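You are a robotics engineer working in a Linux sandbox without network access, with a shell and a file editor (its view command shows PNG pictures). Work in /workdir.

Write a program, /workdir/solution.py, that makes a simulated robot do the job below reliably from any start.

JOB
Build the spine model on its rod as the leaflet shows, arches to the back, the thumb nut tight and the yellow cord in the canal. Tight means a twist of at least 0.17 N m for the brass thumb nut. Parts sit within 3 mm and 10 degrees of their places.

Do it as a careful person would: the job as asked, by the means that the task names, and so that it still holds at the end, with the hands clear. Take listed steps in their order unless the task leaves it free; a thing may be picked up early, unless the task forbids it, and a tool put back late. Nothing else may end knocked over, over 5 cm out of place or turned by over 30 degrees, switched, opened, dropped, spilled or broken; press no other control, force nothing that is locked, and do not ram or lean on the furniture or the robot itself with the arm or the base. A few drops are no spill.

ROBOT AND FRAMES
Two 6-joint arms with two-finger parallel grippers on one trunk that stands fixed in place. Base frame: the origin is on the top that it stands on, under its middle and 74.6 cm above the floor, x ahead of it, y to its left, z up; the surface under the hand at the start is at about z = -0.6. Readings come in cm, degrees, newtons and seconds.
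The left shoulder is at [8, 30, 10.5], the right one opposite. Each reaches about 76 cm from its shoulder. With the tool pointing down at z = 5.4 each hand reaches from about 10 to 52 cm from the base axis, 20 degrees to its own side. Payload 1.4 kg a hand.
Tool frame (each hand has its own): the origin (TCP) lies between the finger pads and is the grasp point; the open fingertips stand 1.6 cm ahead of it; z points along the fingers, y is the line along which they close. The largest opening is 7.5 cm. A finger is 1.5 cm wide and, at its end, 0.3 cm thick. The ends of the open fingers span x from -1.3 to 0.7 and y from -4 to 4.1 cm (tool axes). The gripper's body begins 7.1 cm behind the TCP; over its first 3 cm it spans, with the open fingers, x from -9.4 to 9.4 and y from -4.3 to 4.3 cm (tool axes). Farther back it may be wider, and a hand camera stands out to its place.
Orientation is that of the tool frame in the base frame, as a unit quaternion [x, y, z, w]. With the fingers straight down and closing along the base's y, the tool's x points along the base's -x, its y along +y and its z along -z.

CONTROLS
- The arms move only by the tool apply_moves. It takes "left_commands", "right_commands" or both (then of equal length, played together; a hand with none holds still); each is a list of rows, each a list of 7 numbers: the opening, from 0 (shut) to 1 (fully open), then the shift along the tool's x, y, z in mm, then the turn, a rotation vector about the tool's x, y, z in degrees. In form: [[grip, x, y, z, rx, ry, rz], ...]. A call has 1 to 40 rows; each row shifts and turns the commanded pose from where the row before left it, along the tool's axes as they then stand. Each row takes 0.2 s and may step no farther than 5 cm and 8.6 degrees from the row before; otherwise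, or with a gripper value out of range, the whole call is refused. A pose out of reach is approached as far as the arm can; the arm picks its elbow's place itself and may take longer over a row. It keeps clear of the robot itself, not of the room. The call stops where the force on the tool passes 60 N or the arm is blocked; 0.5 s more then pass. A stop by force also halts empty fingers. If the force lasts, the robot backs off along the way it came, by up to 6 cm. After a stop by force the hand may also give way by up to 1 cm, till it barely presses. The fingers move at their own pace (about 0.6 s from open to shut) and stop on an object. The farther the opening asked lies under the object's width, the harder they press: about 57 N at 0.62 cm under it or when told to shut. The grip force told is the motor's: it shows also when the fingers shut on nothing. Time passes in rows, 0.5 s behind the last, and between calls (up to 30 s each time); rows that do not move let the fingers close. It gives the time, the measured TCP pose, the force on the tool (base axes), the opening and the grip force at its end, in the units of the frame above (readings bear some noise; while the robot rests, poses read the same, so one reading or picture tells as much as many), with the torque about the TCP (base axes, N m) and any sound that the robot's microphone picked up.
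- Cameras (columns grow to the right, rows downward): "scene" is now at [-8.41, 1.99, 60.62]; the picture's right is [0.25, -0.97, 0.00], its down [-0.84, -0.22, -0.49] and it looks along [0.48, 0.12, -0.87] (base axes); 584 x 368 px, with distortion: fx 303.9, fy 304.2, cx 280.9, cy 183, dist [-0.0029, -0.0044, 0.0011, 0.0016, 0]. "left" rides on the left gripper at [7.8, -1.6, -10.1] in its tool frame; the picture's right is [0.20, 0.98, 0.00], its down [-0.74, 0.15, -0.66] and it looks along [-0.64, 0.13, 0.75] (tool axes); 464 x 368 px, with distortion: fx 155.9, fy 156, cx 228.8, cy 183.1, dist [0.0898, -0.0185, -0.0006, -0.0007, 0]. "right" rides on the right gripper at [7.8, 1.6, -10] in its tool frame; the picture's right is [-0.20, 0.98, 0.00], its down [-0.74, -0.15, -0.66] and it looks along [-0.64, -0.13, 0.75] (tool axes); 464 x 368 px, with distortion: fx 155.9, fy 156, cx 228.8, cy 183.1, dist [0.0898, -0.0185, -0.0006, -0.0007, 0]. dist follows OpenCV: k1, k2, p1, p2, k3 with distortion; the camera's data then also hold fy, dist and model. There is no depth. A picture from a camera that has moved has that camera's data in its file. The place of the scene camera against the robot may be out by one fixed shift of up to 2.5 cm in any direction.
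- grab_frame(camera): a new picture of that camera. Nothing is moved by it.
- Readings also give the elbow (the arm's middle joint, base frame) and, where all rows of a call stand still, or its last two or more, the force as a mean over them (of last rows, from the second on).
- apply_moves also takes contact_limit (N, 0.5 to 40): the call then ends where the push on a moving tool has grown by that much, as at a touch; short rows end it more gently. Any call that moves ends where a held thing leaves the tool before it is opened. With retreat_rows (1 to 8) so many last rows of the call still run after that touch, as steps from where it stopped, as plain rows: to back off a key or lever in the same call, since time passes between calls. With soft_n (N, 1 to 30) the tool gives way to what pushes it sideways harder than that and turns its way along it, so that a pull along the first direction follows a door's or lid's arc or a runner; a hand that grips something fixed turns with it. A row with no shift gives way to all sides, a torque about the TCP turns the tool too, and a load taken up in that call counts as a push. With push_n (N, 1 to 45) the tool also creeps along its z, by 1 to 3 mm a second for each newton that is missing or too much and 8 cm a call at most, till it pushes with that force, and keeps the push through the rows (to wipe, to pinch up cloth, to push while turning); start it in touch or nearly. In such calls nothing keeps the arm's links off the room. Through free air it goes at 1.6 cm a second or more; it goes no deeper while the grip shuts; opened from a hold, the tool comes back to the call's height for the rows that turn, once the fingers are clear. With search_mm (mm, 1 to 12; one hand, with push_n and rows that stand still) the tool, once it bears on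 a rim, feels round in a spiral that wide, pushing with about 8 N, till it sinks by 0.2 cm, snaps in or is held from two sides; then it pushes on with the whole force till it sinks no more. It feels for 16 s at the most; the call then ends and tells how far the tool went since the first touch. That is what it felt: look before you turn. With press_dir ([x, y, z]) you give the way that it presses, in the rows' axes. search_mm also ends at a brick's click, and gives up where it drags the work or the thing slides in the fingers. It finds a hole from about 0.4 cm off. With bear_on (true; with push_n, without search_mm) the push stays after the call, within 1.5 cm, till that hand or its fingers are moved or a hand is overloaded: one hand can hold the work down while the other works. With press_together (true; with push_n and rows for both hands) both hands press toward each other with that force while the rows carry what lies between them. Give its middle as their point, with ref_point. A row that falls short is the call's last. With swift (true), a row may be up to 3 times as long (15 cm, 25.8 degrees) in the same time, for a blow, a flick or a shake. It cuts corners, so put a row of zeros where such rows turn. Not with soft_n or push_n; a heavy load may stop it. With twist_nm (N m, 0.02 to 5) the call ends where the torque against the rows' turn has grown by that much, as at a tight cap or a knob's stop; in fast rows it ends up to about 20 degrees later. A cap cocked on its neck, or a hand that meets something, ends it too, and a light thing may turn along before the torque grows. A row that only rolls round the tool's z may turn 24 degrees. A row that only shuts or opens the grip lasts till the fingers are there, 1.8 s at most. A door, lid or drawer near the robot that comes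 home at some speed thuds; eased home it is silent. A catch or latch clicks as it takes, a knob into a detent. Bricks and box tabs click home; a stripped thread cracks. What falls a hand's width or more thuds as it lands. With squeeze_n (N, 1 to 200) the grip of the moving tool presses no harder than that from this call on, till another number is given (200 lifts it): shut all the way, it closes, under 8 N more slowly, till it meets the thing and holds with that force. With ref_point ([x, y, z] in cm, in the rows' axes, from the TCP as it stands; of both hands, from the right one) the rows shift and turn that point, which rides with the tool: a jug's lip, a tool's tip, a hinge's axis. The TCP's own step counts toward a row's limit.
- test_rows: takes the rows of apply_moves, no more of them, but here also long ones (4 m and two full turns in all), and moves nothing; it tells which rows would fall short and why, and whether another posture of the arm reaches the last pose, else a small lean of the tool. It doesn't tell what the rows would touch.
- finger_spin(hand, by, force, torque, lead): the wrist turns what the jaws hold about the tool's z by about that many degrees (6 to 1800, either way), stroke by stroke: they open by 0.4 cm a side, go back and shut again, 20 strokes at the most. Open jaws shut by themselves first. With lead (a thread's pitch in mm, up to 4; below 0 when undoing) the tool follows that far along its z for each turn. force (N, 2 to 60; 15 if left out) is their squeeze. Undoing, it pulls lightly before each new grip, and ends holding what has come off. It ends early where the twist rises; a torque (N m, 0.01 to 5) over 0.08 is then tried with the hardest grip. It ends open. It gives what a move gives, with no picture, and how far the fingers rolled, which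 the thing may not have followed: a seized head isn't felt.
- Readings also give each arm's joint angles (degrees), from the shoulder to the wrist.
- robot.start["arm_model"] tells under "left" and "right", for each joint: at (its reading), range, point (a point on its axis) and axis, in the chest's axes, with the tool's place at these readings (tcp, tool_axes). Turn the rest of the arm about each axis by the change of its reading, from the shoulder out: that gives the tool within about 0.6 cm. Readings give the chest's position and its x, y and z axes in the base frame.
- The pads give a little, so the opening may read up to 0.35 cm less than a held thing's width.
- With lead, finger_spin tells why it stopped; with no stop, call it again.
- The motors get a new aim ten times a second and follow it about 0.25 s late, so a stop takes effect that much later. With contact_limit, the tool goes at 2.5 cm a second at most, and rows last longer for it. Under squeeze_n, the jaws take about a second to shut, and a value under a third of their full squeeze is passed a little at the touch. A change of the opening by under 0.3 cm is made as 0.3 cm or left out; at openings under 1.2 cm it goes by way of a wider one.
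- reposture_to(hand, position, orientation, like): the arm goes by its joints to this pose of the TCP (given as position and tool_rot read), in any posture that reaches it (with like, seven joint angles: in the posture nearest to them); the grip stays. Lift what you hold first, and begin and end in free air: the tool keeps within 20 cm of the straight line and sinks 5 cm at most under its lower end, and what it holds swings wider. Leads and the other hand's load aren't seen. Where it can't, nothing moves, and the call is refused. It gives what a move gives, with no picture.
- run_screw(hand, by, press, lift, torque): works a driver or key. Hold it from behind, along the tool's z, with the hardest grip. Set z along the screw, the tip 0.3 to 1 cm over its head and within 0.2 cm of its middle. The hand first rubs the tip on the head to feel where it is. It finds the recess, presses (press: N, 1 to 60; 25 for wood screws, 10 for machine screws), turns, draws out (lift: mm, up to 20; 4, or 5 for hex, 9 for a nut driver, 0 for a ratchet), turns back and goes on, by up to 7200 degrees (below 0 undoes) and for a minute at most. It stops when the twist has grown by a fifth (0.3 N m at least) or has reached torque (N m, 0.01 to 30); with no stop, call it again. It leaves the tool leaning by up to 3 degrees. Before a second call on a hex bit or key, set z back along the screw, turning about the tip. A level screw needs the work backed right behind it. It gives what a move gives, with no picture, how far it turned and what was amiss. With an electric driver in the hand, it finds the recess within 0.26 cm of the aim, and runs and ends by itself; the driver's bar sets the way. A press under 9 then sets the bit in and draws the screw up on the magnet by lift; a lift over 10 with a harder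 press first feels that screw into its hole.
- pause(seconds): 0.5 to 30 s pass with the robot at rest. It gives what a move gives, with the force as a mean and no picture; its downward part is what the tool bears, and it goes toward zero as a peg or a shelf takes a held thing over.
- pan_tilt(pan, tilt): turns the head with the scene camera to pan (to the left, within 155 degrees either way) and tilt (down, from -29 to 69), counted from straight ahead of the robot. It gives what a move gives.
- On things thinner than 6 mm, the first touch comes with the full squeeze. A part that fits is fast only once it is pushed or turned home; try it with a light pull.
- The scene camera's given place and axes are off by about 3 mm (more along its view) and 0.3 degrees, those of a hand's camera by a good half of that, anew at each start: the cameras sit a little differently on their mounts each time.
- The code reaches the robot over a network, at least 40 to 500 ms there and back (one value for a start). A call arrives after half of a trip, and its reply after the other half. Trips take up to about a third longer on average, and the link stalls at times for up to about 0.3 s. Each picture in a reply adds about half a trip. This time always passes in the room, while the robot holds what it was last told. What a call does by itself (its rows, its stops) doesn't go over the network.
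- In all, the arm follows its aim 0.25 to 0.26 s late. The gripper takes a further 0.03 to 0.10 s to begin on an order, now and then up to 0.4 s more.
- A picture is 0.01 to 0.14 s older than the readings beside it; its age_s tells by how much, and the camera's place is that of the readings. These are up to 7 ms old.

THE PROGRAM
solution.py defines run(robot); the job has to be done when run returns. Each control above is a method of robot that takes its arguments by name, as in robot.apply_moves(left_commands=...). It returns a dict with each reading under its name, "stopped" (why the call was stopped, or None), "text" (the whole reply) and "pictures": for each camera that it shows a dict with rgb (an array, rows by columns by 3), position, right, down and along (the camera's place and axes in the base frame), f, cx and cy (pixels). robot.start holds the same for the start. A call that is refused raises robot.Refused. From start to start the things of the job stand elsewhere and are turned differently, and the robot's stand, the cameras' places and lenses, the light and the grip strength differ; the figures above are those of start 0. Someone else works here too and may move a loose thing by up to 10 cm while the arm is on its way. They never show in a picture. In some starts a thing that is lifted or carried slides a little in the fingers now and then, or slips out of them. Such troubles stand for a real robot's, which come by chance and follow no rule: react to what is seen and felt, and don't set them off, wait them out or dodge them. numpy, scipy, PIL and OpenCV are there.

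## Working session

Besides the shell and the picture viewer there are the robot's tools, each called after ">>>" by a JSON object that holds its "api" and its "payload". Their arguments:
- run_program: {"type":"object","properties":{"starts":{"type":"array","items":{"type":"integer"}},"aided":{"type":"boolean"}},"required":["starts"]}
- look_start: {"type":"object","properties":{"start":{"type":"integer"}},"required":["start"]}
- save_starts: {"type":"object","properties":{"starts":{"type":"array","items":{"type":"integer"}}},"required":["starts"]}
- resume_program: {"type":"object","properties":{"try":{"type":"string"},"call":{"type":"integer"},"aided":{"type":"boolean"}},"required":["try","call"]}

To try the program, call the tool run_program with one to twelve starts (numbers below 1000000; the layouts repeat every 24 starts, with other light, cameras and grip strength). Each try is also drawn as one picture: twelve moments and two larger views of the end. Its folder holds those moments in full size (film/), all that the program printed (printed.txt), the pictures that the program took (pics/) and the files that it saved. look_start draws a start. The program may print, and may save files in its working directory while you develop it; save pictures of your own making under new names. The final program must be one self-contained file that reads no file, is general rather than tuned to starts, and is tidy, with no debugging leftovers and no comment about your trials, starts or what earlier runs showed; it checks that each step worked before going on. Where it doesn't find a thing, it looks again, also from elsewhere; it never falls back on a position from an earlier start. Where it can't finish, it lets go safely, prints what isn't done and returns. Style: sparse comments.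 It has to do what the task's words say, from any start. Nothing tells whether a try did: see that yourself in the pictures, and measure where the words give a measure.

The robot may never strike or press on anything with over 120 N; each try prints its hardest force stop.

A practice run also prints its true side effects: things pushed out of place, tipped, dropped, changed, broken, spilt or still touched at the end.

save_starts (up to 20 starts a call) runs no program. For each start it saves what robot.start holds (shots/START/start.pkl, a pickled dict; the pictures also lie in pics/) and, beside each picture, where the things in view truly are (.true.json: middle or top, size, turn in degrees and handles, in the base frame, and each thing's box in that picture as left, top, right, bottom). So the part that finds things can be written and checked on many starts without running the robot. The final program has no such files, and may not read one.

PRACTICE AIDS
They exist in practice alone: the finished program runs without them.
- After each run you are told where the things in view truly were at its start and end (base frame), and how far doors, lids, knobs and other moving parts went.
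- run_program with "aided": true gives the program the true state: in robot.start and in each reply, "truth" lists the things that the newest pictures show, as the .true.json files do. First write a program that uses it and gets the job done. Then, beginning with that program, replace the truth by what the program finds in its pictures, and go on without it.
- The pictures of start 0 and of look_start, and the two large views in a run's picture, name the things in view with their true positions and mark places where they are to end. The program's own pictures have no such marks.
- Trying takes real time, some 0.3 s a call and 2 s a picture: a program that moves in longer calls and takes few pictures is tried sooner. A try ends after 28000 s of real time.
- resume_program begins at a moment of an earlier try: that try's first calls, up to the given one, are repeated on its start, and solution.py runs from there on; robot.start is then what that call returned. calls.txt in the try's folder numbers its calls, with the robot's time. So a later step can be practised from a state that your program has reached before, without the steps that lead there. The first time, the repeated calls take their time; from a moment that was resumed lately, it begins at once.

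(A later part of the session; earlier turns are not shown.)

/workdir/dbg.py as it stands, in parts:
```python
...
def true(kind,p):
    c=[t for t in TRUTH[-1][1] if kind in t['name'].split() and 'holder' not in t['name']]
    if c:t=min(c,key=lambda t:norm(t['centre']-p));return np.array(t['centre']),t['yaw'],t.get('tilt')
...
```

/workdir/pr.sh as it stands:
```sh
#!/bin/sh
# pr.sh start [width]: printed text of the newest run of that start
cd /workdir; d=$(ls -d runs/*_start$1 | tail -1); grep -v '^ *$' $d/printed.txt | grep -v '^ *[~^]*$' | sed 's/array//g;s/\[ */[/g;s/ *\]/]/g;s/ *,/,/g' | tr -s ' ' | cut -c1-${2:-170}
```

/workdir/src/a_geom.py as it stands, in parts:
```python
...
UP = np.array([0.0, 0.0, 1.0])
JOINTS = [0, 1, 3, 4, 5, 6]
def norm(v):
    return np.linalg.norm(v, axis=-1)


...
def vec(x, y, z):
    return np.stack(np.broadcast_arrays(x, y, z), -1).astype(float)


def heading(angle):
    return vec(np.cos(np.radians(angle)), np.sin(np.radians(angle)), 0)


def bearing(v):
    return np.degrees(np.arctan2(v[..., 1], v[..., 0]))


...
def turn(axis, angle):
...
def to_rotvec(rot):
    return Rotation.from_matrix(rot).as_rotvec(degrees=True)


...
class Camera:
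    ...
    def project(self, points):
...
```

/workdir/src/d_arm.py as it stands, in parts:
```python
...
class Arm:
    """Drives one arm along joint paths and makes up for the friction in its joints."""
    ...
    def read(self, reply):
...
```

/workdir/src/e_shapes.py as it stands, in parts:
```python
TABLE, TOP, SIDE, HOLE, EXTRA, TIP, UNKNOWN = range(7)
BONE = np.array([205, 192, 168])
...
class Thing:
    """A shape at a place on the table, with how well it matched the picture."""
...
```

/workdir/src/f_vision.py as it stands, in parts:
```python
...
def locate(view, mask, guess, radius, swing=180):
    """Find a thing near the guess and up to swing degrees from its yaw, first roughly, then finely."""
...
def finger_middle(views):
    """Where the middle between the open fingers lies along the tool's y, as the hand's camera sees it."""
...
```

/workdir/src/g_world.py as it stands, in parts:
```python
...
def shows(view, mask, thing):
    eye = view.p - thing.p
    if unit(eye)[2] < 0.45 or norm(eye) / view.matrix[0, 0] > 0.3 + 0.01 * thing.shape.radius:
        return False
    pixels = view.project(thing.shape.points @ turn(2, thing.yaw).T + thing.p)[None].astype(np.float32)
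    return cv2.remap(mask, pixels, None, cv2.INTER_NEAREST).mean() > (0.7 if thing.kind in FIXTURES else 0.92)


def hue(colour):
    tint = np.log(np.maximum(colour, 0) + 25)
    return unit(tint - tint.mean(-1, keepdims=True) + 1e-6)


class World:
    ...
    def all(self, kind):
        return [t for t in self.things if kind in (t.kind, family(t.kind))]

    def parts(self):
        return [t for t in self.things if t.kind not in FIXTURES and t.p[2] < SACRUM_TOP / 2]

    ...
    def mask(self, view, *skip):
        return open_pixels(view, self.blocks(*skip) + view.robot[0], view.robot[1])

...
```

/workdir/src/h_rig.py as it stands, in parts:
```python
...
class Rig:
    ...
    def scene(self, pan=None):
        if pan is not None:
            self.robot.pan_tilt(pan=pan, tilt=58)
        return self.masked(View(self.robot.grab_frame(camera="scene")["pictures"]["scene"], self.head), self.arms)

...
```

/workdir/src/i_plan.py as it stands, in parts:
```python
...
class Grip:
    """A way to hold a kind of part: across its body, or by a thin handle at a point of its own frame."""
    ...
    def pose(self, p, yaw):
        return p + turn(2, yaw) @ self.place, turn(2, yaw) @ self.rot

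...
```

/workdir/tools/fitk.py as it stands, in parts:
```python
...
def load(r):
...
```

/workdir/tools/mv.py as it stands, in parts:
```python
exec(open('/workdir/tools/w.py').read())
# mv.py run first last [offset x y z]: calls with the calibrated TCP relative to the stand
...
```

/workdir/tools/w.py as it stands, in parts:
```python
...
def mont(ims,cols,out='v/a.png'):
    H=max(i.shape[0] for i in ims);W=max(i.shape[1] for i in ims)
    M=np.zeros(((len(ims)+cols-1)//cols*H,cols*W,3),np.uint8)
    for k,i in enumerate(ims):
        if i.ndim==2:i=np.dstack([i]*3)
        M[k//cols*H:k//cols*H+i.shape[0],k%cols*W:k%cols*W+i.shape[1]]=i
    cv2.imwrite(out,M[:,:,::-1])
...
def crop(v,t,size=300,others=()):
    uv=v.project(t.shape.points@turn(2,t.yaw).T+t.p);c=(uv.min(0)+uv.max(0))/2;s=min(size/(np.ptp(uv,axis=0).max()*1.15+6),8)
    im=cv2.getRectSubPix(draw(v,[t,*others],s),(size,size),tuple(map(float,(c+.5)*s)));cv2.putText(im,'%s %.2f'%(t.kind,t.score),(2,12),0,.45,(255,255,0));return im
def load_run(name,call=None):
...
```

View /workdir/runs/027_start49/film.png

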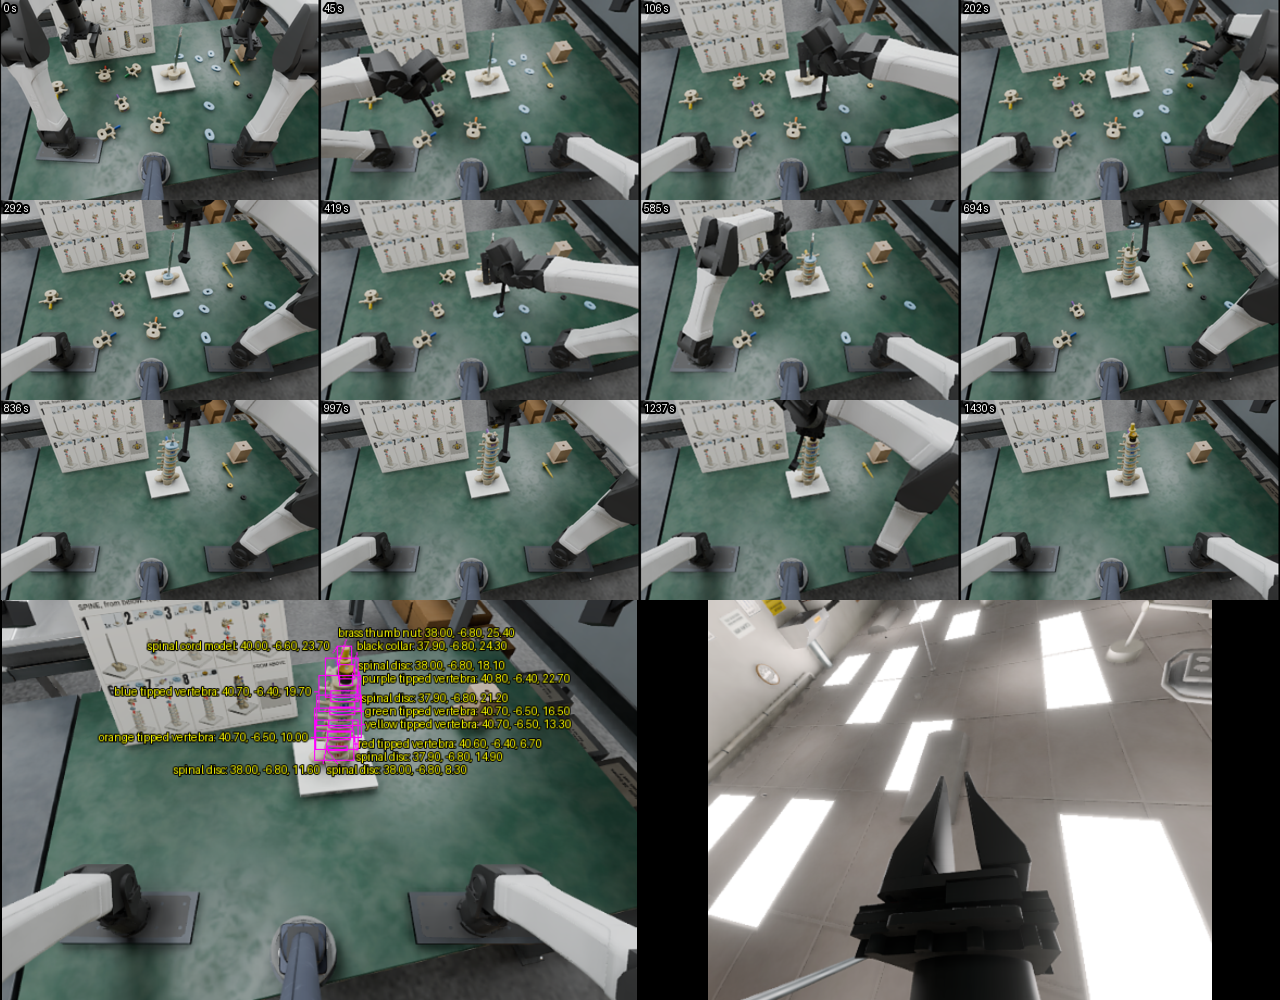

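```bash
cd /workdir && ./pr.sh 55 130 | grep ' cal \| rod \| in \| seat '; ./pr.sh 49 130 | sed -n '/^881/,/^1008/p' | grep 'hover\| in '; cat > /tmp/t.py <<'P'
exec(open('tools/w.py').read())
D,V,W,ch=load_run('027_start49')
st=W.all('stand')[0]
ims=[]
for i,v in enumerate(V):
    if v.side=='right' and norm((ch['right'].pose(v.q)[0]-st.p)[:2])<11 and ch['right'].pose(v.q)[0][2]>18:
        p,rot=ch['right'].pose(v.q,v.play);print(i,p-st.p,v.play,v.opening)
        s=5;im=cv2.resize(v.rgb,None,fx=s,fy=s,interpolation=cv2.INTER_CUBIC)
        def ln(P,c):cv2.polylines(im,[(((v.project(P)+.5)*s-.5)*16).astype(np.int32)],False,c,1,cv2.LINE_AA,4)
        side=heading(bearing(st.p-v.p)+90)
        for k in(-1,1):
            ln(st.p+k*.25*side+np.outer(np.linspace(24.4,27.3,5),UP),(255,0,255))
            ln(p+np.array([(-.6,k*v.opening/2,1.3),(-2,k*v.opening/2,-.2)])@rot.T,(255,255,0))
        c=(v.project((st.p+26*UP)[None])[0]+.5)*s
        ims.append(cv2.getRectSubPix(im,(200,300),tuple(map(float,c))));cv2.putText(ims[-1],str(i),(2,12),0,.45,(255,255,0))
mont(ims,6)
own=[v for v in V if v.side=='right' and v.opening>7.3]
print(finger_middle(own[:13]),finger_middle(own),[round(finger_middle([v]),2) for v in own[:13]],ch['right'].cal)
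P
python3 /tmp/t.py
```

```text
69 cal 0.11 396 36 -0.03 -0.02
95 cal 0.11 650 49 -0.02 0.0
95 rod [36.05 -18.56 0.] [0.11 -0.05 0.]
179 in [-0.03 -0.1 26.45]
187 seat [0.01 -0.02 5.72] 5.6 [-1.0, 0.2, 3.3]
243 in [0.19 0.16 26.44]
250 seat [0.26 0.08 6.48] 6.38 [1.3, 0.9, 1.7]
275 in [-0.03 -0.13 26.48]
281 seat [0.03 -0.04 8.96] 8.93 [-3.0, -0.8, 5.0]
337 in [-0.01 0.06 26.55]
344 seat [0.07 -0.03 9.67] 9.71 [-0.7, 0.0, 0.8]
389 in [0. -0.09 26.53]
395 seat [0.16 0.01 12.36] 12.23 [-0.4, -0.1, 2.1]
Trying again: the yellow is not in sight
Trying again: the yellow is not in sight
Trying again: the yellow is not in sight
Trying again: the yellow is not in sight
Trying again: the yellow is not in sight
Stopped because the yellow is not in sight. Not done: mounting the yellow, mounting the disc, mounting the green, mounting the dis
890 hover 5 at [-0.06 0.09 27.64] err [0.02 -0.12 0.06] bias [-0.01 -0.04 0.22]
902 hover 5 at [0.19 -0.04 27.73] err [-0.06 0.05 -0.03] bias [-0.05 -0.09 0.27]
908 hover 2 at [-0.21 -0.12 27.68] err [-0.01 0.05 0.02] bias [-0.2 0.06 0.28]
913 hover 1 at [-0.07 0.12 27.77] err [-0. 0.02 -0.07] bias [-0.2 0.08 0.23]
923 hover 4 at [0.01 -0.25 27.74] err [-0.02 0.05 -0.04] bias [0.03 -0.21 0.21]
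932 hover 3 at [0.36 0.04 27.68] err [-0.05 0.01 0.02] bias [-0.21 0.05 0.26]
943 hover 5 at [-0.42 -0.07 27.72] err [0.03 -0.03 -0.02] bias [-0.03 -0.23 0.23]
955 hover 5 at [0.07 0.15 27.71] err [0.03 0.03 -0.01] bias [0.03 -0.23 0.25]
967 hover 5 at [-0.07 -0.27 27.66] err [-0.11 0.03 0.04] bias [-0.09 -0.21 0.23]
971 in [-0.02 -0.23 25.97]
1005 hover 4 at [-0.03 -0.07 27.64] err [-0.01 0.04 0.06] bias [0.1 -0.15 0.37]
1007 in [-0.02 -0.19 26.34]
18 [-7.47 -1.09 28.77] 1.0 7.51
20 [-7.43 -0.94 18.75] 1.0 7.51
21 [-3.24 -7.09 27.59] -1.0 7.51
49 [-5.61 -1.12 18.1 ] 1.0 5.64
53 [-5.56 -1.17 20.13] 1.0 5.75
57 [-5.43 -1.17 21.02] 1.0 5.64
61 [-5.54 -1.21 23.28] 1.0 5.54
64 [-5.76 -0.94 24.41] 1.0 5.64
67 [-5.   -1.12 26.58] 1.0 5.34
70 [-5.67 -1.39 27.22] 1.0 3.33
73 [-5.39 -1.24 29.21] 1.0 3.67
75 [-6.76 -1.42 28.81] 1.0 7.51
77 [-6.86 -1.37 19.05] 1.0 7.51
78 [-2.78 -7.38 27.96] -1.0 7.51
82 [ 1.35  0.02 30.25] 1.0 1.67
-0.1599999999999996 -0.1599999999999996 [np.float64(-0.14), np.float64(-0.07), np.float64(-0.06), np.float64(-0.04), np.float64(-0.04), np.float64(0.01), np.float64(-0.13), np.float64(-0.02), np.float64(-0.05), np.float64(-0.04), np.float64(-0.05), np.float64(-0.06), np.float64(0.05)] [ 0.26 -0.34  0.11 -0.59  0.32  1.18  0.07  0.19 -2.5   0.85 -0.85  0.03 -0.02 -0.06 -0.48 -0.16  0.01  0.1   0.04 -0.27  0.05  0.03]
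```

View /workdir/v/a.png

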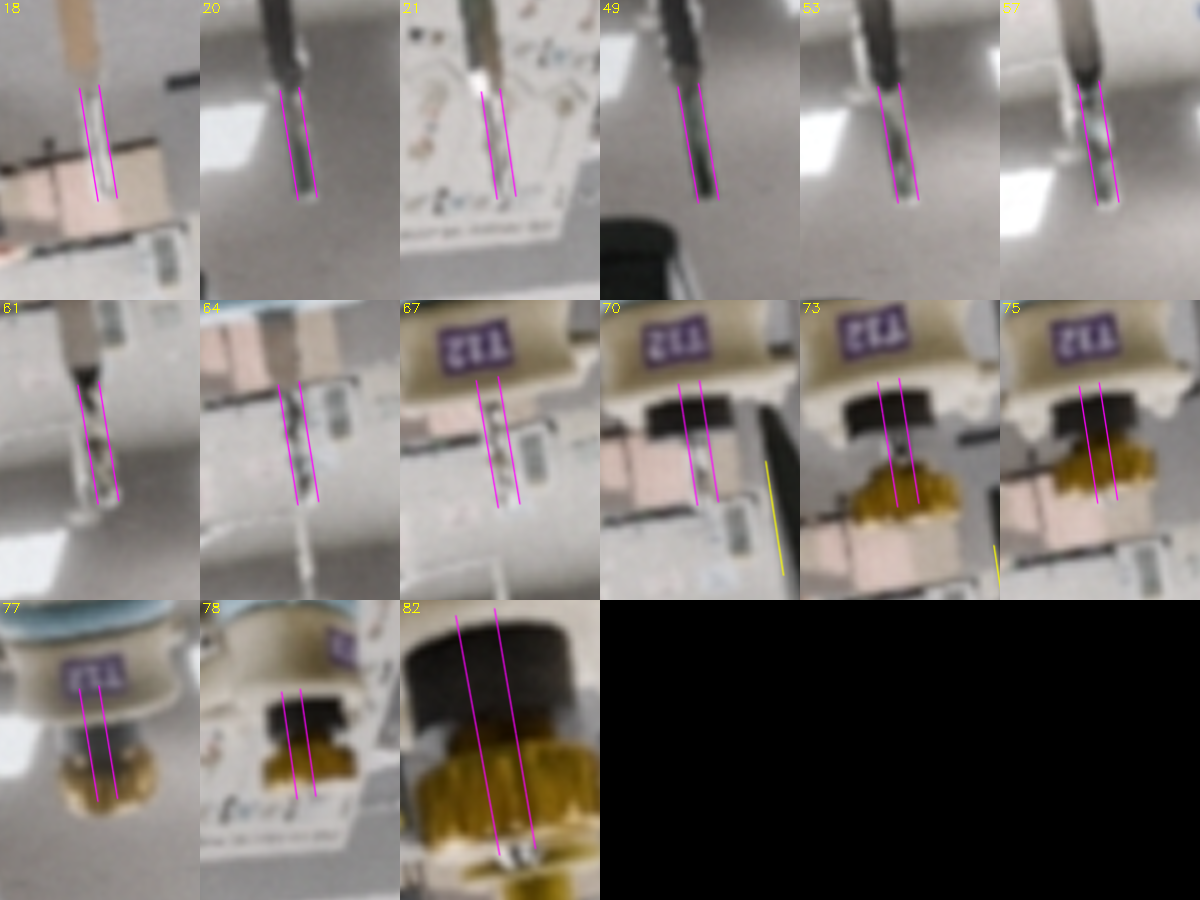

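```bash
cd /workdir && cat > /tmp/t.py <<'P'
exec(open('tools/w.py').read())
ims=[]
for name in('027_start49','027_start55','020_start27','020_start35'):
  D,V,W,ch=load_run(name)
  for sd in('left','right'):
    own=[v for v in V[:24] if v.side==sd and v.opening>7.3];v=own[0]
    p,rot=v.owner.pose(v.q,v.play)
    edge, shifts = np.linspace([(-0.6, 0, 1.3)], [(-2.0, 0, -0.2)], 20), np.arange(-0.6, 0.61, 0.02)
    out=[]
    for side in(-1,1):
        px=v.project(p + (edge + vec(0, side * Arm.SPAN / 2 + shifts, 0)) @ rot.T).astype(np.float32)
        S=np.array([cv2.remap(w.rgb.astype(np.float32),px,None,cv2.INTER_CUBIC).mean(0) for w in own])
        G=ndimage.gaussian_filter1d(S,2,axis=1,order=1)
        out.append([shifts[np.argmin(side*G.mean((0,2)))],np.median(shifts[np.argmin(side*G.mean(2),1)]),shifts[norm(G-G.mean(0)).mean(0).argmax()],shifts[np.argmin(side*ndimage.gaussian_filter1d((S/255)**2.2,2,axis=1,order=1).mean((0,2)))]])
        if sd=='right':ims.append(cv2.resize(np.clip(S*1.5,0,255).astype(np.uint8),(244,130),interpolation=0))
    print(name,sd,np.array(out).T.round(2).tolist(),np.mean(out,0).round(2),ch[sd].cal[19:22])
    if sd=='right':ims.append(cv2.resize(np.clip(np.mean([w.rgb for w in own],0)*1.8,0,255).astype(np.uint8)[130:230,130:330],None,fx=2,fy=2,interpolation=2))
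mont(ims,3)
P
python3 /tmp/t.py
```

```text
027_start49 left [[0.08, 0.16], [0.08, 0.16], [0.06, 0.18], [0.1, 0.14]] [0.12 0.12 0.12 0.12] [-0.2   0.02 -0.  ]
027_start49 right [[-0.18, -0.14], [-0.18, -0.14], [-0.22, -0.14], [-0.16, -0.16]] [-0.16 -0.16 -0.18 -0.16] [-0.27  0.05  0.03]
027_start55 left [[-0.08, 0.04], [-0.08, 0.04], [-0.08, 0.06], [-0.06, 0.02]] [-0.02 -0.02 -0.01 -0.02] [ 0.11  0.09 -0.03]
027_start55 right [[-0.04, 0.04], [-0.04, 0.04], [-0.06, 0.04], [-0.02, 0.02]] [ 0.    0.   -0.01  0.  ] [-0.21 -0.04 -0.03]
020_start27 left [[0.08, 0.1], [0.08, 0.1], [0.08, 0.1], [0.1, 0.08]] [0.09 0.09 0.09 0.09] [-0.11 -0.01  0.04]
020_start27 right [[-0.08, 0.02], [-0.08, 0.02], [-0.08, 0.04], [-0.06, 0.02]] [-0.03 -0.03 -0.02 -0.02] [-0.19  0.13  0.06]
020_start35 left [[0.0, 0.02], [0.0, 0.02], [0.0, 0.02], [0.02, 0.0]] [0.01 0.01 0.01 0.01] [-0.02  0.09 -0.1 ]
020_start35 right [[-0.06, 0.02], [-0.07, 0.02], [-0.1, 0.04], [-0.04, 0.0]] [-0.02 -0.02 -0.03 -0.02] [-0.21  0.04  0.17]
```

View /workdir/v/a.png

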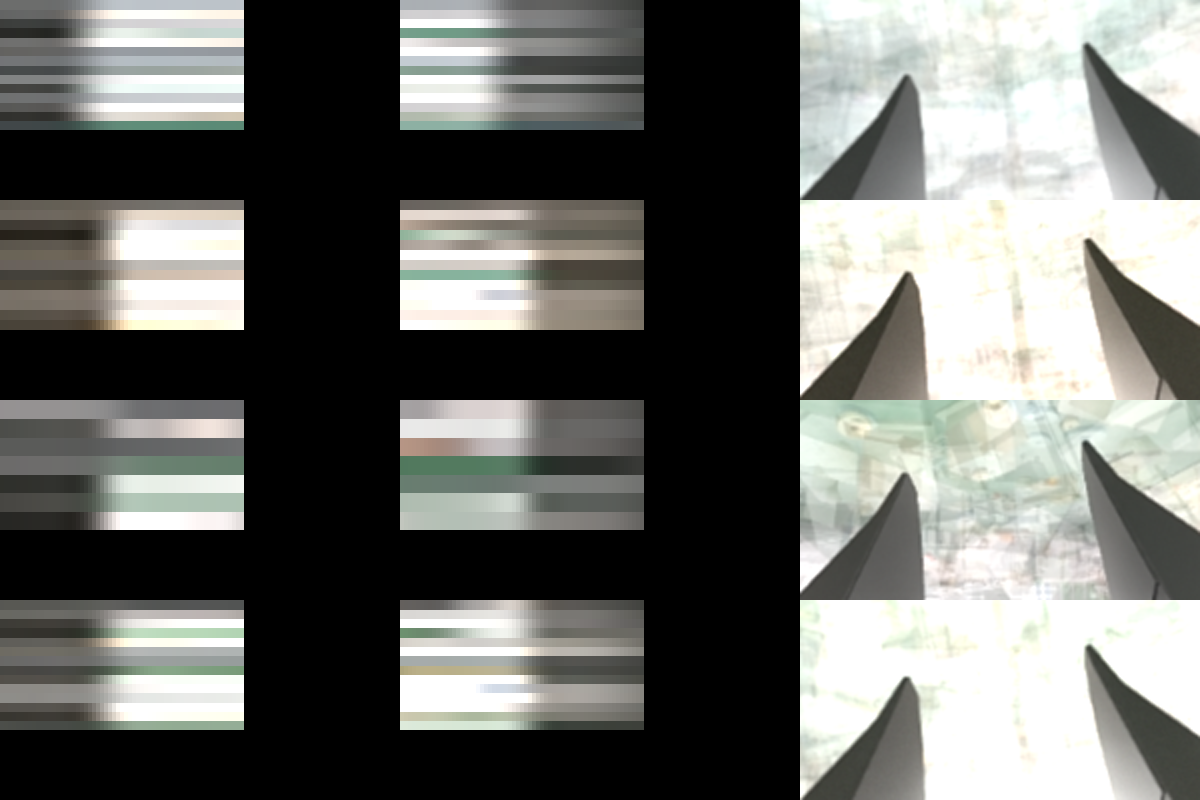

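```bash
cd /workdir && cat > /tmp/t.py <<'P'
exec(open('tools/w.py').read())
np.set_printoptions(precision=3)
D,V,W,ch=load_run('027_start49')
print({k:v for k,v in D['pics'][20]['pic'].items() if k!='rgb'});print({k:v for k,v in D['mov'][30][3].items() if k.startswith('right')})
own=[v for v in V if v.side=='right'];R0=own[0].told[1]
for v in own[:13]+own[-14:]:print(V.index(v),v.told[0],to_rotvec(v.told[1]@R0.T),v.q.round())
P
python3 /tmp/t.py
```

```text
{'position': array([18.44, -9.6 , 17.4 ]), 'right': array([-0.065,  0.987,  0.144]), 'down': array([ 0.012, -0.144,  0.99 ]), 'along': array([ 0.998,  0.066, -0.002]), 'f': 155.9, 'cx': 228.8, 'cy': 183.1, 'fy': 156.0, 'dist': array([ 0.09 , -0.018, -0.001, -0.001,  0.   ]), 'model': 'radial', 'age_s': 0.016}
{'right_position': [52.37, -10.37, 5.08], 'right_tool_rot': [-0.073, 0.978, 0.019, 0.192], 'right_ft_force': [-5.1, -2.5, -2.0], 'right_wrist_torque': [0.03, 0.05, -0.04], 'right_opening': 5.61, 'right_gripper_force': 0.1, 'right_joint angles': [23.4, 43.6, 0.0, 61.6, 53.1, 95.0, 13.9], 'right_elbow': [24.52, -21.99, 29.6], "right joints allow a turn about the tool's z of": [100.0, -130.0]}
10 [  7.893   1.553 -10.081] [0. 0. 0.] [-20. -28. 134.  27.  88.  -1.]
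11 [  7.89    1.579 -10.057] [-0.102  0.052 -0.166] [-21.  11.  94.  44.  54. -40.]
12 [  7.89    1.606 -10.074] [-0.124  0.036 -0.123] [-18.  30.  47.  83.  67. -59.]
13 [  7.885   1.623 -10.092] [-0.271  0.18  -0.043] [ 54.   3.  94.  82.  76. -69.]
14 [  7.865   1.599 -10.052] [-0.103  0.084 -0.188] [ 67. -17. 131.  19. 103.  19.]
15 [  7.856   1.652 -10.095] [-0.159 -0.003 -0.173] [ 71.  32.  69.  76. 135.  72.]
16 [  7.939   1.499 -10.018] [-0.094 -0.055 -0.263] [ 13. -20. 107.  83. 136.  77.]
17 [  7.881   1.638 -10.085] [-0.188 -0.118 -0.083] [  6.  29.  53.  86. 104.  43.]
18 [  7.884   1.609 -10.088] [-0.109  0.041 -0.217] [ 51. -11.  92.  58. 119.  28.]
19 [  7.876   1.619 -10.065] [-0.073  0.034 -0.207] [ 46.  -2. 105.  59. 103.  32.]
20 [  7.878   1.604 -10.091] [-0.14   0.073 -0.156] [ 51. -15. 118.  36. 119.  28.]
21 [  7.898   1.602 -10.062] [-0.179  0.139 -0.118] [ 15.   0.  78.  75.  54. -45.]
22 [  7.964   1.702 -10.019] [-0.386  0.271  0.043] [ 18.   0.  99.  64.  66. -47.]
65 [  7.877   1.571 -10.078] [-0.205 -0.037 -0.121] [50. 33. 82. 66. 74. 96.]
67 [  7.857   1.593 -10.054] [-0.114  0.051 -0.214] [ 48. -13. 100.  46. 118.  23.]
68 [  7.838   1.581 -10.093] [-0.33   0.043 -0.059] [-49.   6. 120.  62.  76.  71.]
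70 [  7.888   1.61  -10.1  ] [-0.17   0.023 -0.165] [ 47.  -9.  93.  55. 115.  25.]
71 [  7.878   1.605 -10.085] [-0.349 -0.055 -0.019] [-33.  16. 107.  64.  75.  72.]
73 [  7.857   1.628 -10.072] [-0.119  0.044 -0.263] [ 47.  -7.  86.  59. 115.  25.]
75 [  7.847   1.612 -10.076] [-0.164  0.051 -0.213] [ 49. -11.  91.  57. 118.  26.]
76 [  7.864   1.629 -10.078] [-0.053  0.042 -0.125] [ 44.  -2. 104.  59. 102.  31.]
77 [  7.879   1.603 -10.085] [-0.074  0.061 -0.234] [ 49. -16. 118.  35. 118.  26.]
78 [  7.909   1.583 -10.039] [-0.174  0.134 -0.151] [ 15.   1.  77.  76.  54. -45.]
79 [  7.89    1.648 -10.077] [-0.195  0.166 -0.068] [ 17.   1.  97.  65.  65. -48.]
80 [  7.909   1.61  -10.078] [-0.159  0.123 -0.042] [  2.  51.  45.  86.  89. -72.]
81 [  7.875   1.612 -10.087] [-0.204 -0.036 -0.147] [-11.  25.  95.  77.  89.   5.]
82 [  7.863   1.618 -10.083] [-0.12   0.014 -0.157] [ 42.  -4.  89.  41. 116.  17.]
```

```bash
cd /workdir && ls runs/ | tr '\n' ' '; ls runs/026*/ runs/026*/film | tr '\n' ' '; ./pr.sh 49 170 | sed -n '/^1369/,$p'; python3 -c "
import json,glob
d=json.load(open(glob.glob('shots/1/pics/*scene.true.json')[0]));d=d if isinstance(d,list) else d.get('things',d)
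for t in d:
    if 'cord' in t['name'] or 'purple' in t['name']:print(t)"
```

```text
002_start0 004_start11 005_start11 005_start35 005_start59 006_start11 006_start2 007_start11 008_start11 009_start11 010_start11 011_start11 012_start11 012_start35 013_start11 014_start11 015_start11 016_start11 017_start11 018_start24 018_start26 018_start28 018_start38 019_start25 019_start27 020_start27 020_start35 021_start27 022_start27 023_start27 024_start28 025_start27 026_start27 027_start49 027_start55 runs/026_start27/: D.pkl S2.pkl S57.pkl calls.txt film film.png pics printed.txt solution.py  runs/026_start27/film: 00_919s.png 01_919s.png 02_968s.png 03_968s.png 04_968s.png 05_968s.png 06_1022s.png 07_1022s.png 08_1022s.png 09_1022s.png 10_1052s.png 11_1052s.png 1369 rod [38.4 -7.03 0.] [-0.34 -0.06 0.]
1374 look 80 cord True [49.21 -34.97] [-0.03 0.06] -158.62 0.77 (([46.5, -36., -0.1]), 113.0, 82)
1384 pick cord right 180 0 open 1.09 off [0.11 0. -0.01]
1393 put [27.5 -31.5] 180.0
1396 look 81 cord True [27.2 -30.85] [-0.21 0.6] 182.79 0.79 (([24.5, -31.3, -0.1]), 89.0, 82)
1405 pick cord right 180 -20 open 1.09 off [-0.04 0. -0.05]
1411 hover 1 at [2.62 0.59 32.59] err [0.02 -0.03 -0.14] bias [0.11 -0.18 0.26]
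1423 hover 5 at [2.7 0.31 27.23] err [-0.06 0.25 -1.08] bias [-0.61 0. -0.7]
1426 final ('purple ti', [40.8, -6.4, 22.7], -83.0, 0) ('spinal co', [40.0, -6.5, 23.7], 72.0, 1) ('brass thu', [38.0, -6.8, 25.4], 155.0, 0)
The model is built.
1430 end 40.25
{'name': 'purple tipped vertebra', 'centre': [25.3, 14.5, 0.2], 'size': [5.6, 8.7, 2.2], 'yaw': -57.0, 'tilt': 0, 'foot_top_z': [-0.9, 1.3], 'box': [229, 157, 255, 189]}
{'name': 'spinal cord model', 'centre': [46.4, -36.1, -0.1], 'size': [2.4, 2.4, 9.2], 'yaw': 113.0, 'tilt': 82, 'foot_top_z': [-2.1, 1.8], 'box': [436, 109, 454, 139]}
```

```bash
cd /workdir && python3 -c "
import cv2,numpy as np
ims=[cv2.imread(f'runs/{r}/film.png')[600:,700:1220] for r in('026_start27','025_start27')]
cv2.imwrite('v/a.png',cv2.resize(np.hstack(ims),None,fx=1.4,fy=1.4,interpolation=2))"
```

```text
(no output)
```

View /workdir/v/a.png

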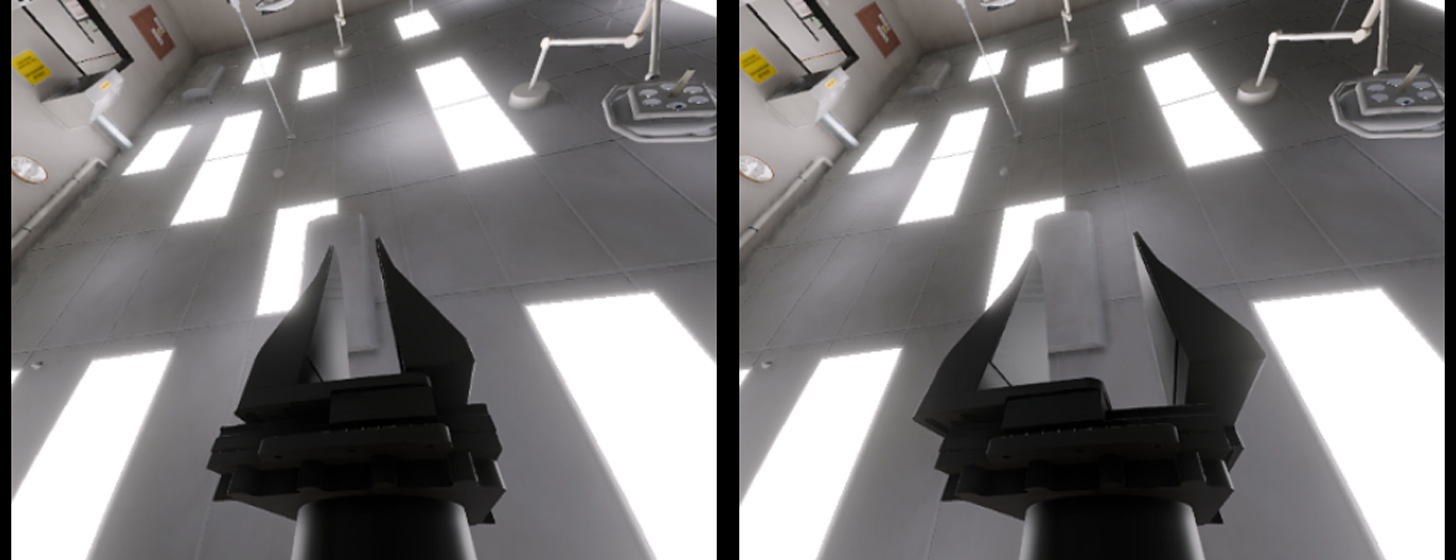

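```bash
cd /workdir && python3 -c "
import cv2,numpy as np,glob
fs=sorted(glob.glob('runs/*/film.png'))[:30]
ims=[]
for f in fs:
    i=cv2.resize(cv2.imread(f)[-400:,700:1220],(200,154),interpolation=3);cv2.putText(i,f[5:16],(2,12),0,.45,(0,0,255));ims.append(i)
cv2.imwrite('v/a.png',np.vstack([np.hstack(ims[k:k+6]) for k in range(0,30,6)]))"
```

```text
(no output)
```

View /workdir/v/a.png

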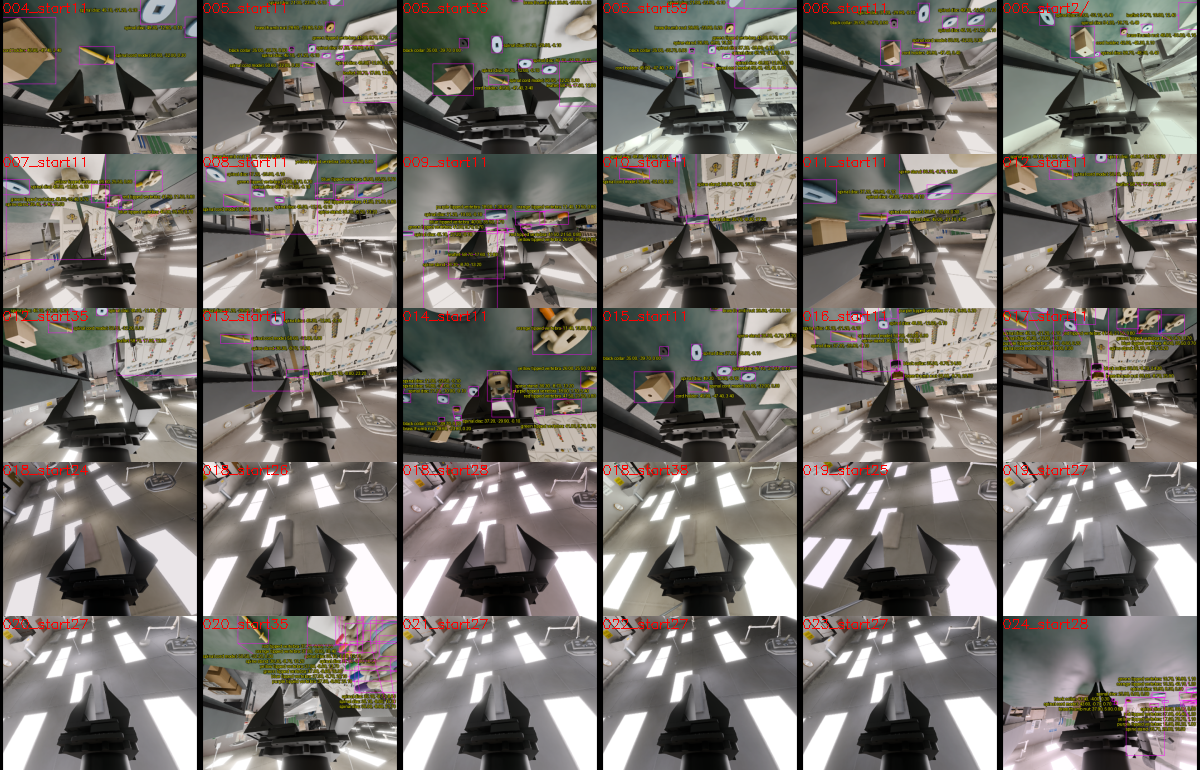

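```bash
cd /workdir && cat > /tmp/t.py <<'P'
exec(open('tools/w.py').read())
D,V,W,ch=load_run('027_start49')
c=ch['right'];rod=vec(38.4,-7.03,0)
class A:middle=vec(0,-.16,0)
g=Grip(A,'cord',180,-20);off=g.rot.T@(1.2*UP-g.place)+[-.04,0,-.05];print(off)
for n,k,kw,d in D['mov']:
    if d['clock']>1408:
        p,R=c.pose(np.array(d['right_joint angles'])[JOINTS]);print(n,((p+R@off-rod)@turn(2,7.6)),d['right_ft_force'],d['right_opening'],round(np.degrees(np.arccos(-R[2,2])),1))
for t,T in D['truth']:
    if t>990:print(t,[(x['name'][:8],x['centre'],x['yaw']) for x in T if any(k in x['name'] for k in('nut','purple'))])
mont([cv2.resize(V[82].rgb[::-1,::-1],None,fx=1.6,fy=1.6,interpolation=2),crop(V[81],Thing('cord',vec(27.2,-30.85,0),182.79),580)],2)
P
python3 /tmp/t.py | awk 'NR<13||NR%4==0'
```

```text
[ 1.35 -0.16  1.47]
717 [ 2.55  0.14 34.09] [-1.1, -2.5, -4.4] 1.09 60.3
718 [ 2.71  0.18 32.54] [0.4, 1.7, 2.6] 1.09 60.5
719 [ 2.79  0.23 30.05] [2.5, 2.7, 3.5] 1.09 60.7
720 [ 2.9   0.18 27.67] [3.2, 3.2, 4.1] 1.09 60.7
721 [ 2.93  0.24 27.19] [2.6, 2.2, 4.2] 1.09 62.3
722 [ 3.09  0.16 27.19] [2.2, 0.5, 4.5] 1.09 63.9
723 [ 2.86  0.08 27.24] [2.3, 0.9, 5.1] 1.09 64.2
724 [ 2.82  0.04 27.21] [0.9, 0.8, 4.4] 1.09 64.3
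725 [ 2.66  0.04 27.23] [1.1, 0.8, 6.2] 1.09 64.0
726 [ 2.54 -0.04 26.96] [-0.1, 0.9, 1.8] 1.67 63.4
727 [ 2.3  -0.2  28.35] [-2.3, -3.4, -4.1] 1.67 61.0
1356.0 [('purple t', [40.8, -6.4, 22.7], -83.0), ('brass th', [38.0, -6.8, 25.4], 155.0)]
1367.1 [('purple t', [40.8, -6.4, 22.7], -83.0), ('brass th', [38.0, -6.8, 25.4], 155.0)]
1426.5 [('purple t', [40.8, -6.4, 22.7], -83.0), ('brass th', [38.0, -6.8, 25.4], 155.0)]
```

View /workdir/v/a.png

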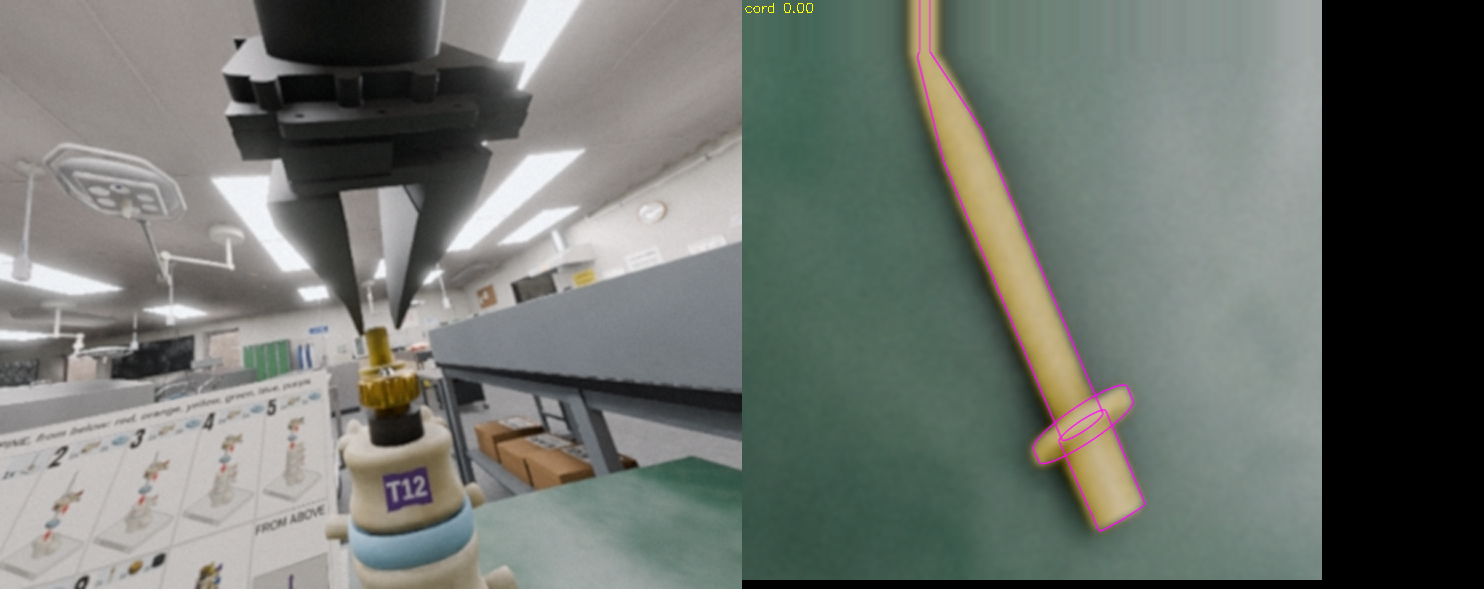

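```bash
cd /workdir && cat > /tmp/t.py <<'P'
exec(open('tools/w.py').read())
for name,t0,t1 in(('027_start49',1380,1409),('026_start27',1020,1045)):
  D,V,W,ch=load_run(name)
  c=ch['right']
  for n,k,kw,d in D['mov']:
    if t1>d['clock']>t0:
        q=np.array(d['right_joint angles'])[JOINTS];p,R=c.pose(q)
        if p[2]<8:print(n,p,d['right_ft_force'],d['right_opening'],d['right_gripper_force'],q.round())
  last=None
  for t,T in D['truth']:
    x=[(x['name'][:8],x['centre'],x['yaw'],x['tilt']) for x in T if any(k in x['name'] for k in('purple',))]
    if x and x!=last and t>850:print(t,x);last=x
P
python3 /tmp/t.py; ./pr.sh 27 | tail -9
```

```text
701 [ 50.6  -34.19   2.22] [-6.7, 0.4, -0.4] 2.45 0.1 [ -3.  57.  46.  79.  90. -24.]
702 [ 50.65 -34.18   2.18] [-6.2, 0.3, 0.0] 1.09 26.6 [ -3.  57.  46.  79.  90. -24.]
703 [ 51.35 -34.33   6.25] [-4.2, 0.4, -2.2] 1.09 26.3 [ -4.  53.  45.  80.  90. -24.]
704 [ 29.28 -31.29   6.85] [-0.7, -0.1, -0.4] 1.09 26.7 [ -3.   5. 116.  62.  90.  -2.]
705 [ 29.24 -31.31   3.3 ] [1.6, -0.4, 1.2] 1.09 26.3 [ -3.   8. 121.  54.  90.  -2.]
706 [ 29.04 -31.33   2.19] [0.1, 0.3, 0.2] 1.09 26.0 [ -3.   8. 123.  51.  89.  -3.]
707 [ 29.01 -31.33   2.11] [0.0, 0.3, 0.5] 2.38 0.1 [ -3.   8. 123.  51.  89.  -3.]
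708 [ 28.9  -31.34   6.48] [0.8, -0.3, -2.0] 2.38 0.1 [ -3.   5. 116.  62.  89.  -3.]
709 [ 29.   -31.35   6.5 ] [-0.2, 0.3, -0.8] 2.38 0.0 [ -3.   5. 116.  62.  89.  -3.]
710 [ 31.9  -34.31   6.28] [-4.3, 1.2, -1.7] 7.48 0.0 [-11.  25.  95.  77.  88.   5.]
712 [ 29.   -30.72   6.51] [5.2, 0.4, -0.8] 4.28 0.1 [ -1.  23. 100.  79.  90.  -3.]
713 [ 28.98 -30.68   3.22] [0.1, 0.2, 1.4] 2.38 0.0 [ -1.  26. 105.  72.  91.  -2.]
714 [ 28.97 -30.67   2.1 ] [2.1, -0.2, 0.3] 2.38 0.1 [ -1.  27. 106.  70.  91.  -2.]
715 [ 28.98 -30.63   2.1 ] [-0.5, -0.1, 1.0] 1.09 27.5 [ -1.  27. 106.  70.  91.  -2.]
716 [ 29.   -30.64   6.58] [-1.5, 0.8, -1.2] 1.09 27.1 [ -1.  23. 100.  80.  91.  -2.]
858.5 [('purple t', [41.1, -6.2, 22.6], -78.0, 3)]
975.0 [('purple t', [41.0, -6.2, 22.7], -78.0, 0)]
1356.0 [('purple t', [40.8, -6.4, 22.7], -83.0, 0)]
964.3 [('purple t', [36.2, 18.8, 22.9], -87.0, 0)]
1006 pick cord right 180 0 open 1.1 off [-0.07 -0. -0.3]
1013 put [27.5 0.] 165.0
1022 look 12 cord True [27.67 -0.16] [0.07 -0.17] 165.97 0.87 (([25.9, 0.4, 0.]), 77.0, 82)
1030 pick cord left 180 -8 open 1.1 off [-0.14 0. -0.43]
1038 hover 3 at [2.73 0.15 32.45] err [-0.03 -0.05 0.] bias [0.02 -0.03 -0.01]
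1048 hover 5 at [2.72 0.02 25.85] err [-0.02 0.08 -0.1] bias [0.03 0.01 -0.5]
1051 heading 1.88
1052 ('purple ti', [36.2, 18.8, 22.9], -87.0, 0) ('spinal co', [36.1, 18.5, 21.2], 100.0, 4) ('brass thu', [33.4, 18.6, 25.6], 105.0, 0)
1052 end 2.37
```

```bash
cd /workdir && ./pr.sh 49 75 | grep -A1 ' put' | grep -v '^--' | paste - - | sed 's/((.*//'; cat > /tmp/t.py <<'P'
exec(open('tools/w.py').read())
D,V,W,ch=load_run('027_start49')
for n,k,kw,d in D['mov']:
    if 1404<d['clock']<1426:print(n,d['right_opening'],d['right_gripper_force'],end='; ')
P
python3 /tmp/t.py
```

```text
146 put [34.5 -24.5] 15.0	151 look 24 disc True [51.97 -19.47] [0.13 -0.02] -54.47 0.95 
169 put [27.5 -49.] 315.0	174 look 25 disc True [55.82 -25.83] [0.31 -0.05] 84.91 0.91 
194 put [24. -10.5] 30.0	202 look 26 disc True [46.33 -26.96] [0.03 0.11] -21.66 0.91 
264 put [20.5 24.5] 75.0	276 look 30 red True [21.02 24.94] [0.52 0.42] 75.32 0.75 
376 put [13.5 0.] 75.0	382 look 37 orange True [13.16 0.17] [-0.42 0.16] 74.71 0.69 
490 put [13.5 0.] 75.0	502 look 44 yellow True [13.26 -0.21] [-0.29 -0.14] 75.8 0.72 
600 put [13.5 0.] 75.0	612 look 51 green True [13.14 -0.06] [-0.42 -0.04] 74.9 0.71 
672 put [17. -3.5] 60.0	679 look 55 disc True [16.79 -3.78] [-0.23 -0.24] 58.54 0.92 
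737 put [20.5 -3.5] 45.0	749 look 59 blue True [20.47 -3.7] [0.1 -0.28] 44.3 0.78 
1393 put [27.5 -31.5] 180.0	1396 look 81 cord True [27.2 -30.85] [-0.21 0.6] 182.79 0.79 
716 1.09 27.1; 717 1.09 28.2; 718 1.09 27.8; 719 1.09 27.9; 720 1.09 27.7; 721 1.09 27.9; 722 1.09 27.4; 723 1.09 27.1; 724 1.09 27.5; 725 1.09 27.9; 726 1.67 0.0; 
```

```bash
cd /workdir
cat > tools/hues.py <<'P'
exec(open('tools/w.py').read())
def ang(v):return np.degrees(np.arctan2((v[...,1]-v[...,2])*.866,v[...,0]-(v[...,1]+v[...,2])/2))
for name in sys.argv[1:]:
    D,V,W,ch=load_run(name)
    for k in('red','orange','yellow'):
        t=W.all(k)[0];out=[]
        for v in V[:23]:
            m=W.mask(v,*W.parts())
            if shows(v,m,t):
                f=locate(v,m,t,1,16)
                if f.score>.55:
                    c=f.colours[TIP]*BONE/np.maximum(f.colours[EXTRA]+f.colours[TOP],20)*1.85;out.append((ang(hue(c)),ang(c),ang(c/BONE)))
        c=t.colours[TIP]*BONE/np.maximum(t.colours[EXTRA]+t.colours[TOP],20)*1.85
        o=np.array(out).reshape(-1,3);print(name,k[:3],len(o),'mean %.0f %.0f %.0f'%(ang(hue(c)),ang(c),ang(c/BONE)),'sd',o.std(0).round(),'range',o.min(0).round(),o.max(0).round())
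P
python3 tools/hues.py 020_start27 020_start35 027_start49 027_start55; for r in runs/020_start* runs/027*; do grep ' pick ' $r/printed.txt | grep ' 0 55 ' | awk '{printf "%s %s  ",$3,$8}'; echo; done
```

```text
020_start27 red 4 mean 12 7 6 sd [2. 2. 1.] range [10.  6.  4.] [15. 10.  7.]
020_start27 ora 2 mean 34 27 27 sd [0. 2. 1.] range [34. 26. 26.] [35. 29. 29.]
020_start27 yel 2 mean 47 44 48 sd [1. 1. 1.] range [47. 43. 47.] [48. 45. 49.]
020_start35 red 8 mean 14 11 4 sd [ 5.  6. 20.] range [ 12.   7. -55.] [28. 26.  7.]
020_start35 ora 4 mean 34 26 26 sd [2. 2. 2.] range [30. 23. 23.] [37. 28. 29.]
020_start35 yel 5 mean 51 47 51 sd [1. 1. 1.] range [49. 46. 50.] [51. 47. 51.]
027_start49 red 7 mean 16 12 7 sd [1. 2. 1.] range [15. 11.  3.] [18. 15.  8.]
027_start49 ora 8 mean 34 28 28 sd [2. 1. 1.] range [33. 26. 26.] [38. 28. 30.]
027_start49 yel 2 mean 50 46 50 sd [0. 0. 0.] range [50. 46. 50.] [51. 47. 50.]
027_start55 red 10 mean 15 10 8 sd [2. 1. 2.] range [12.  8.  5.] [18. 13. 10.]
027_start55 ora 5 mean 32 26 26 sd [1. 2. 2.] range [31. 25. 24.] [35. 31. 29.]
027_start55 yel 3 mean 48 45 49 sd [1. 0. 0.] range [47. 44. 49.] [48. 45. 49.]
red 5.02  orange 4.83  yellow 4.64  green 4.45  blue 4.26  purple 4.03  
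red 5.03  orange 4.85  yellow 4.62  green 4.44  green 4.44  blue 4.22  purple 4.03  
red 5.03  orange 4.86  yellow 4.66  green 4.45  blue 4.25  purple 4.05  
red 5.02  orange 4.82  
```

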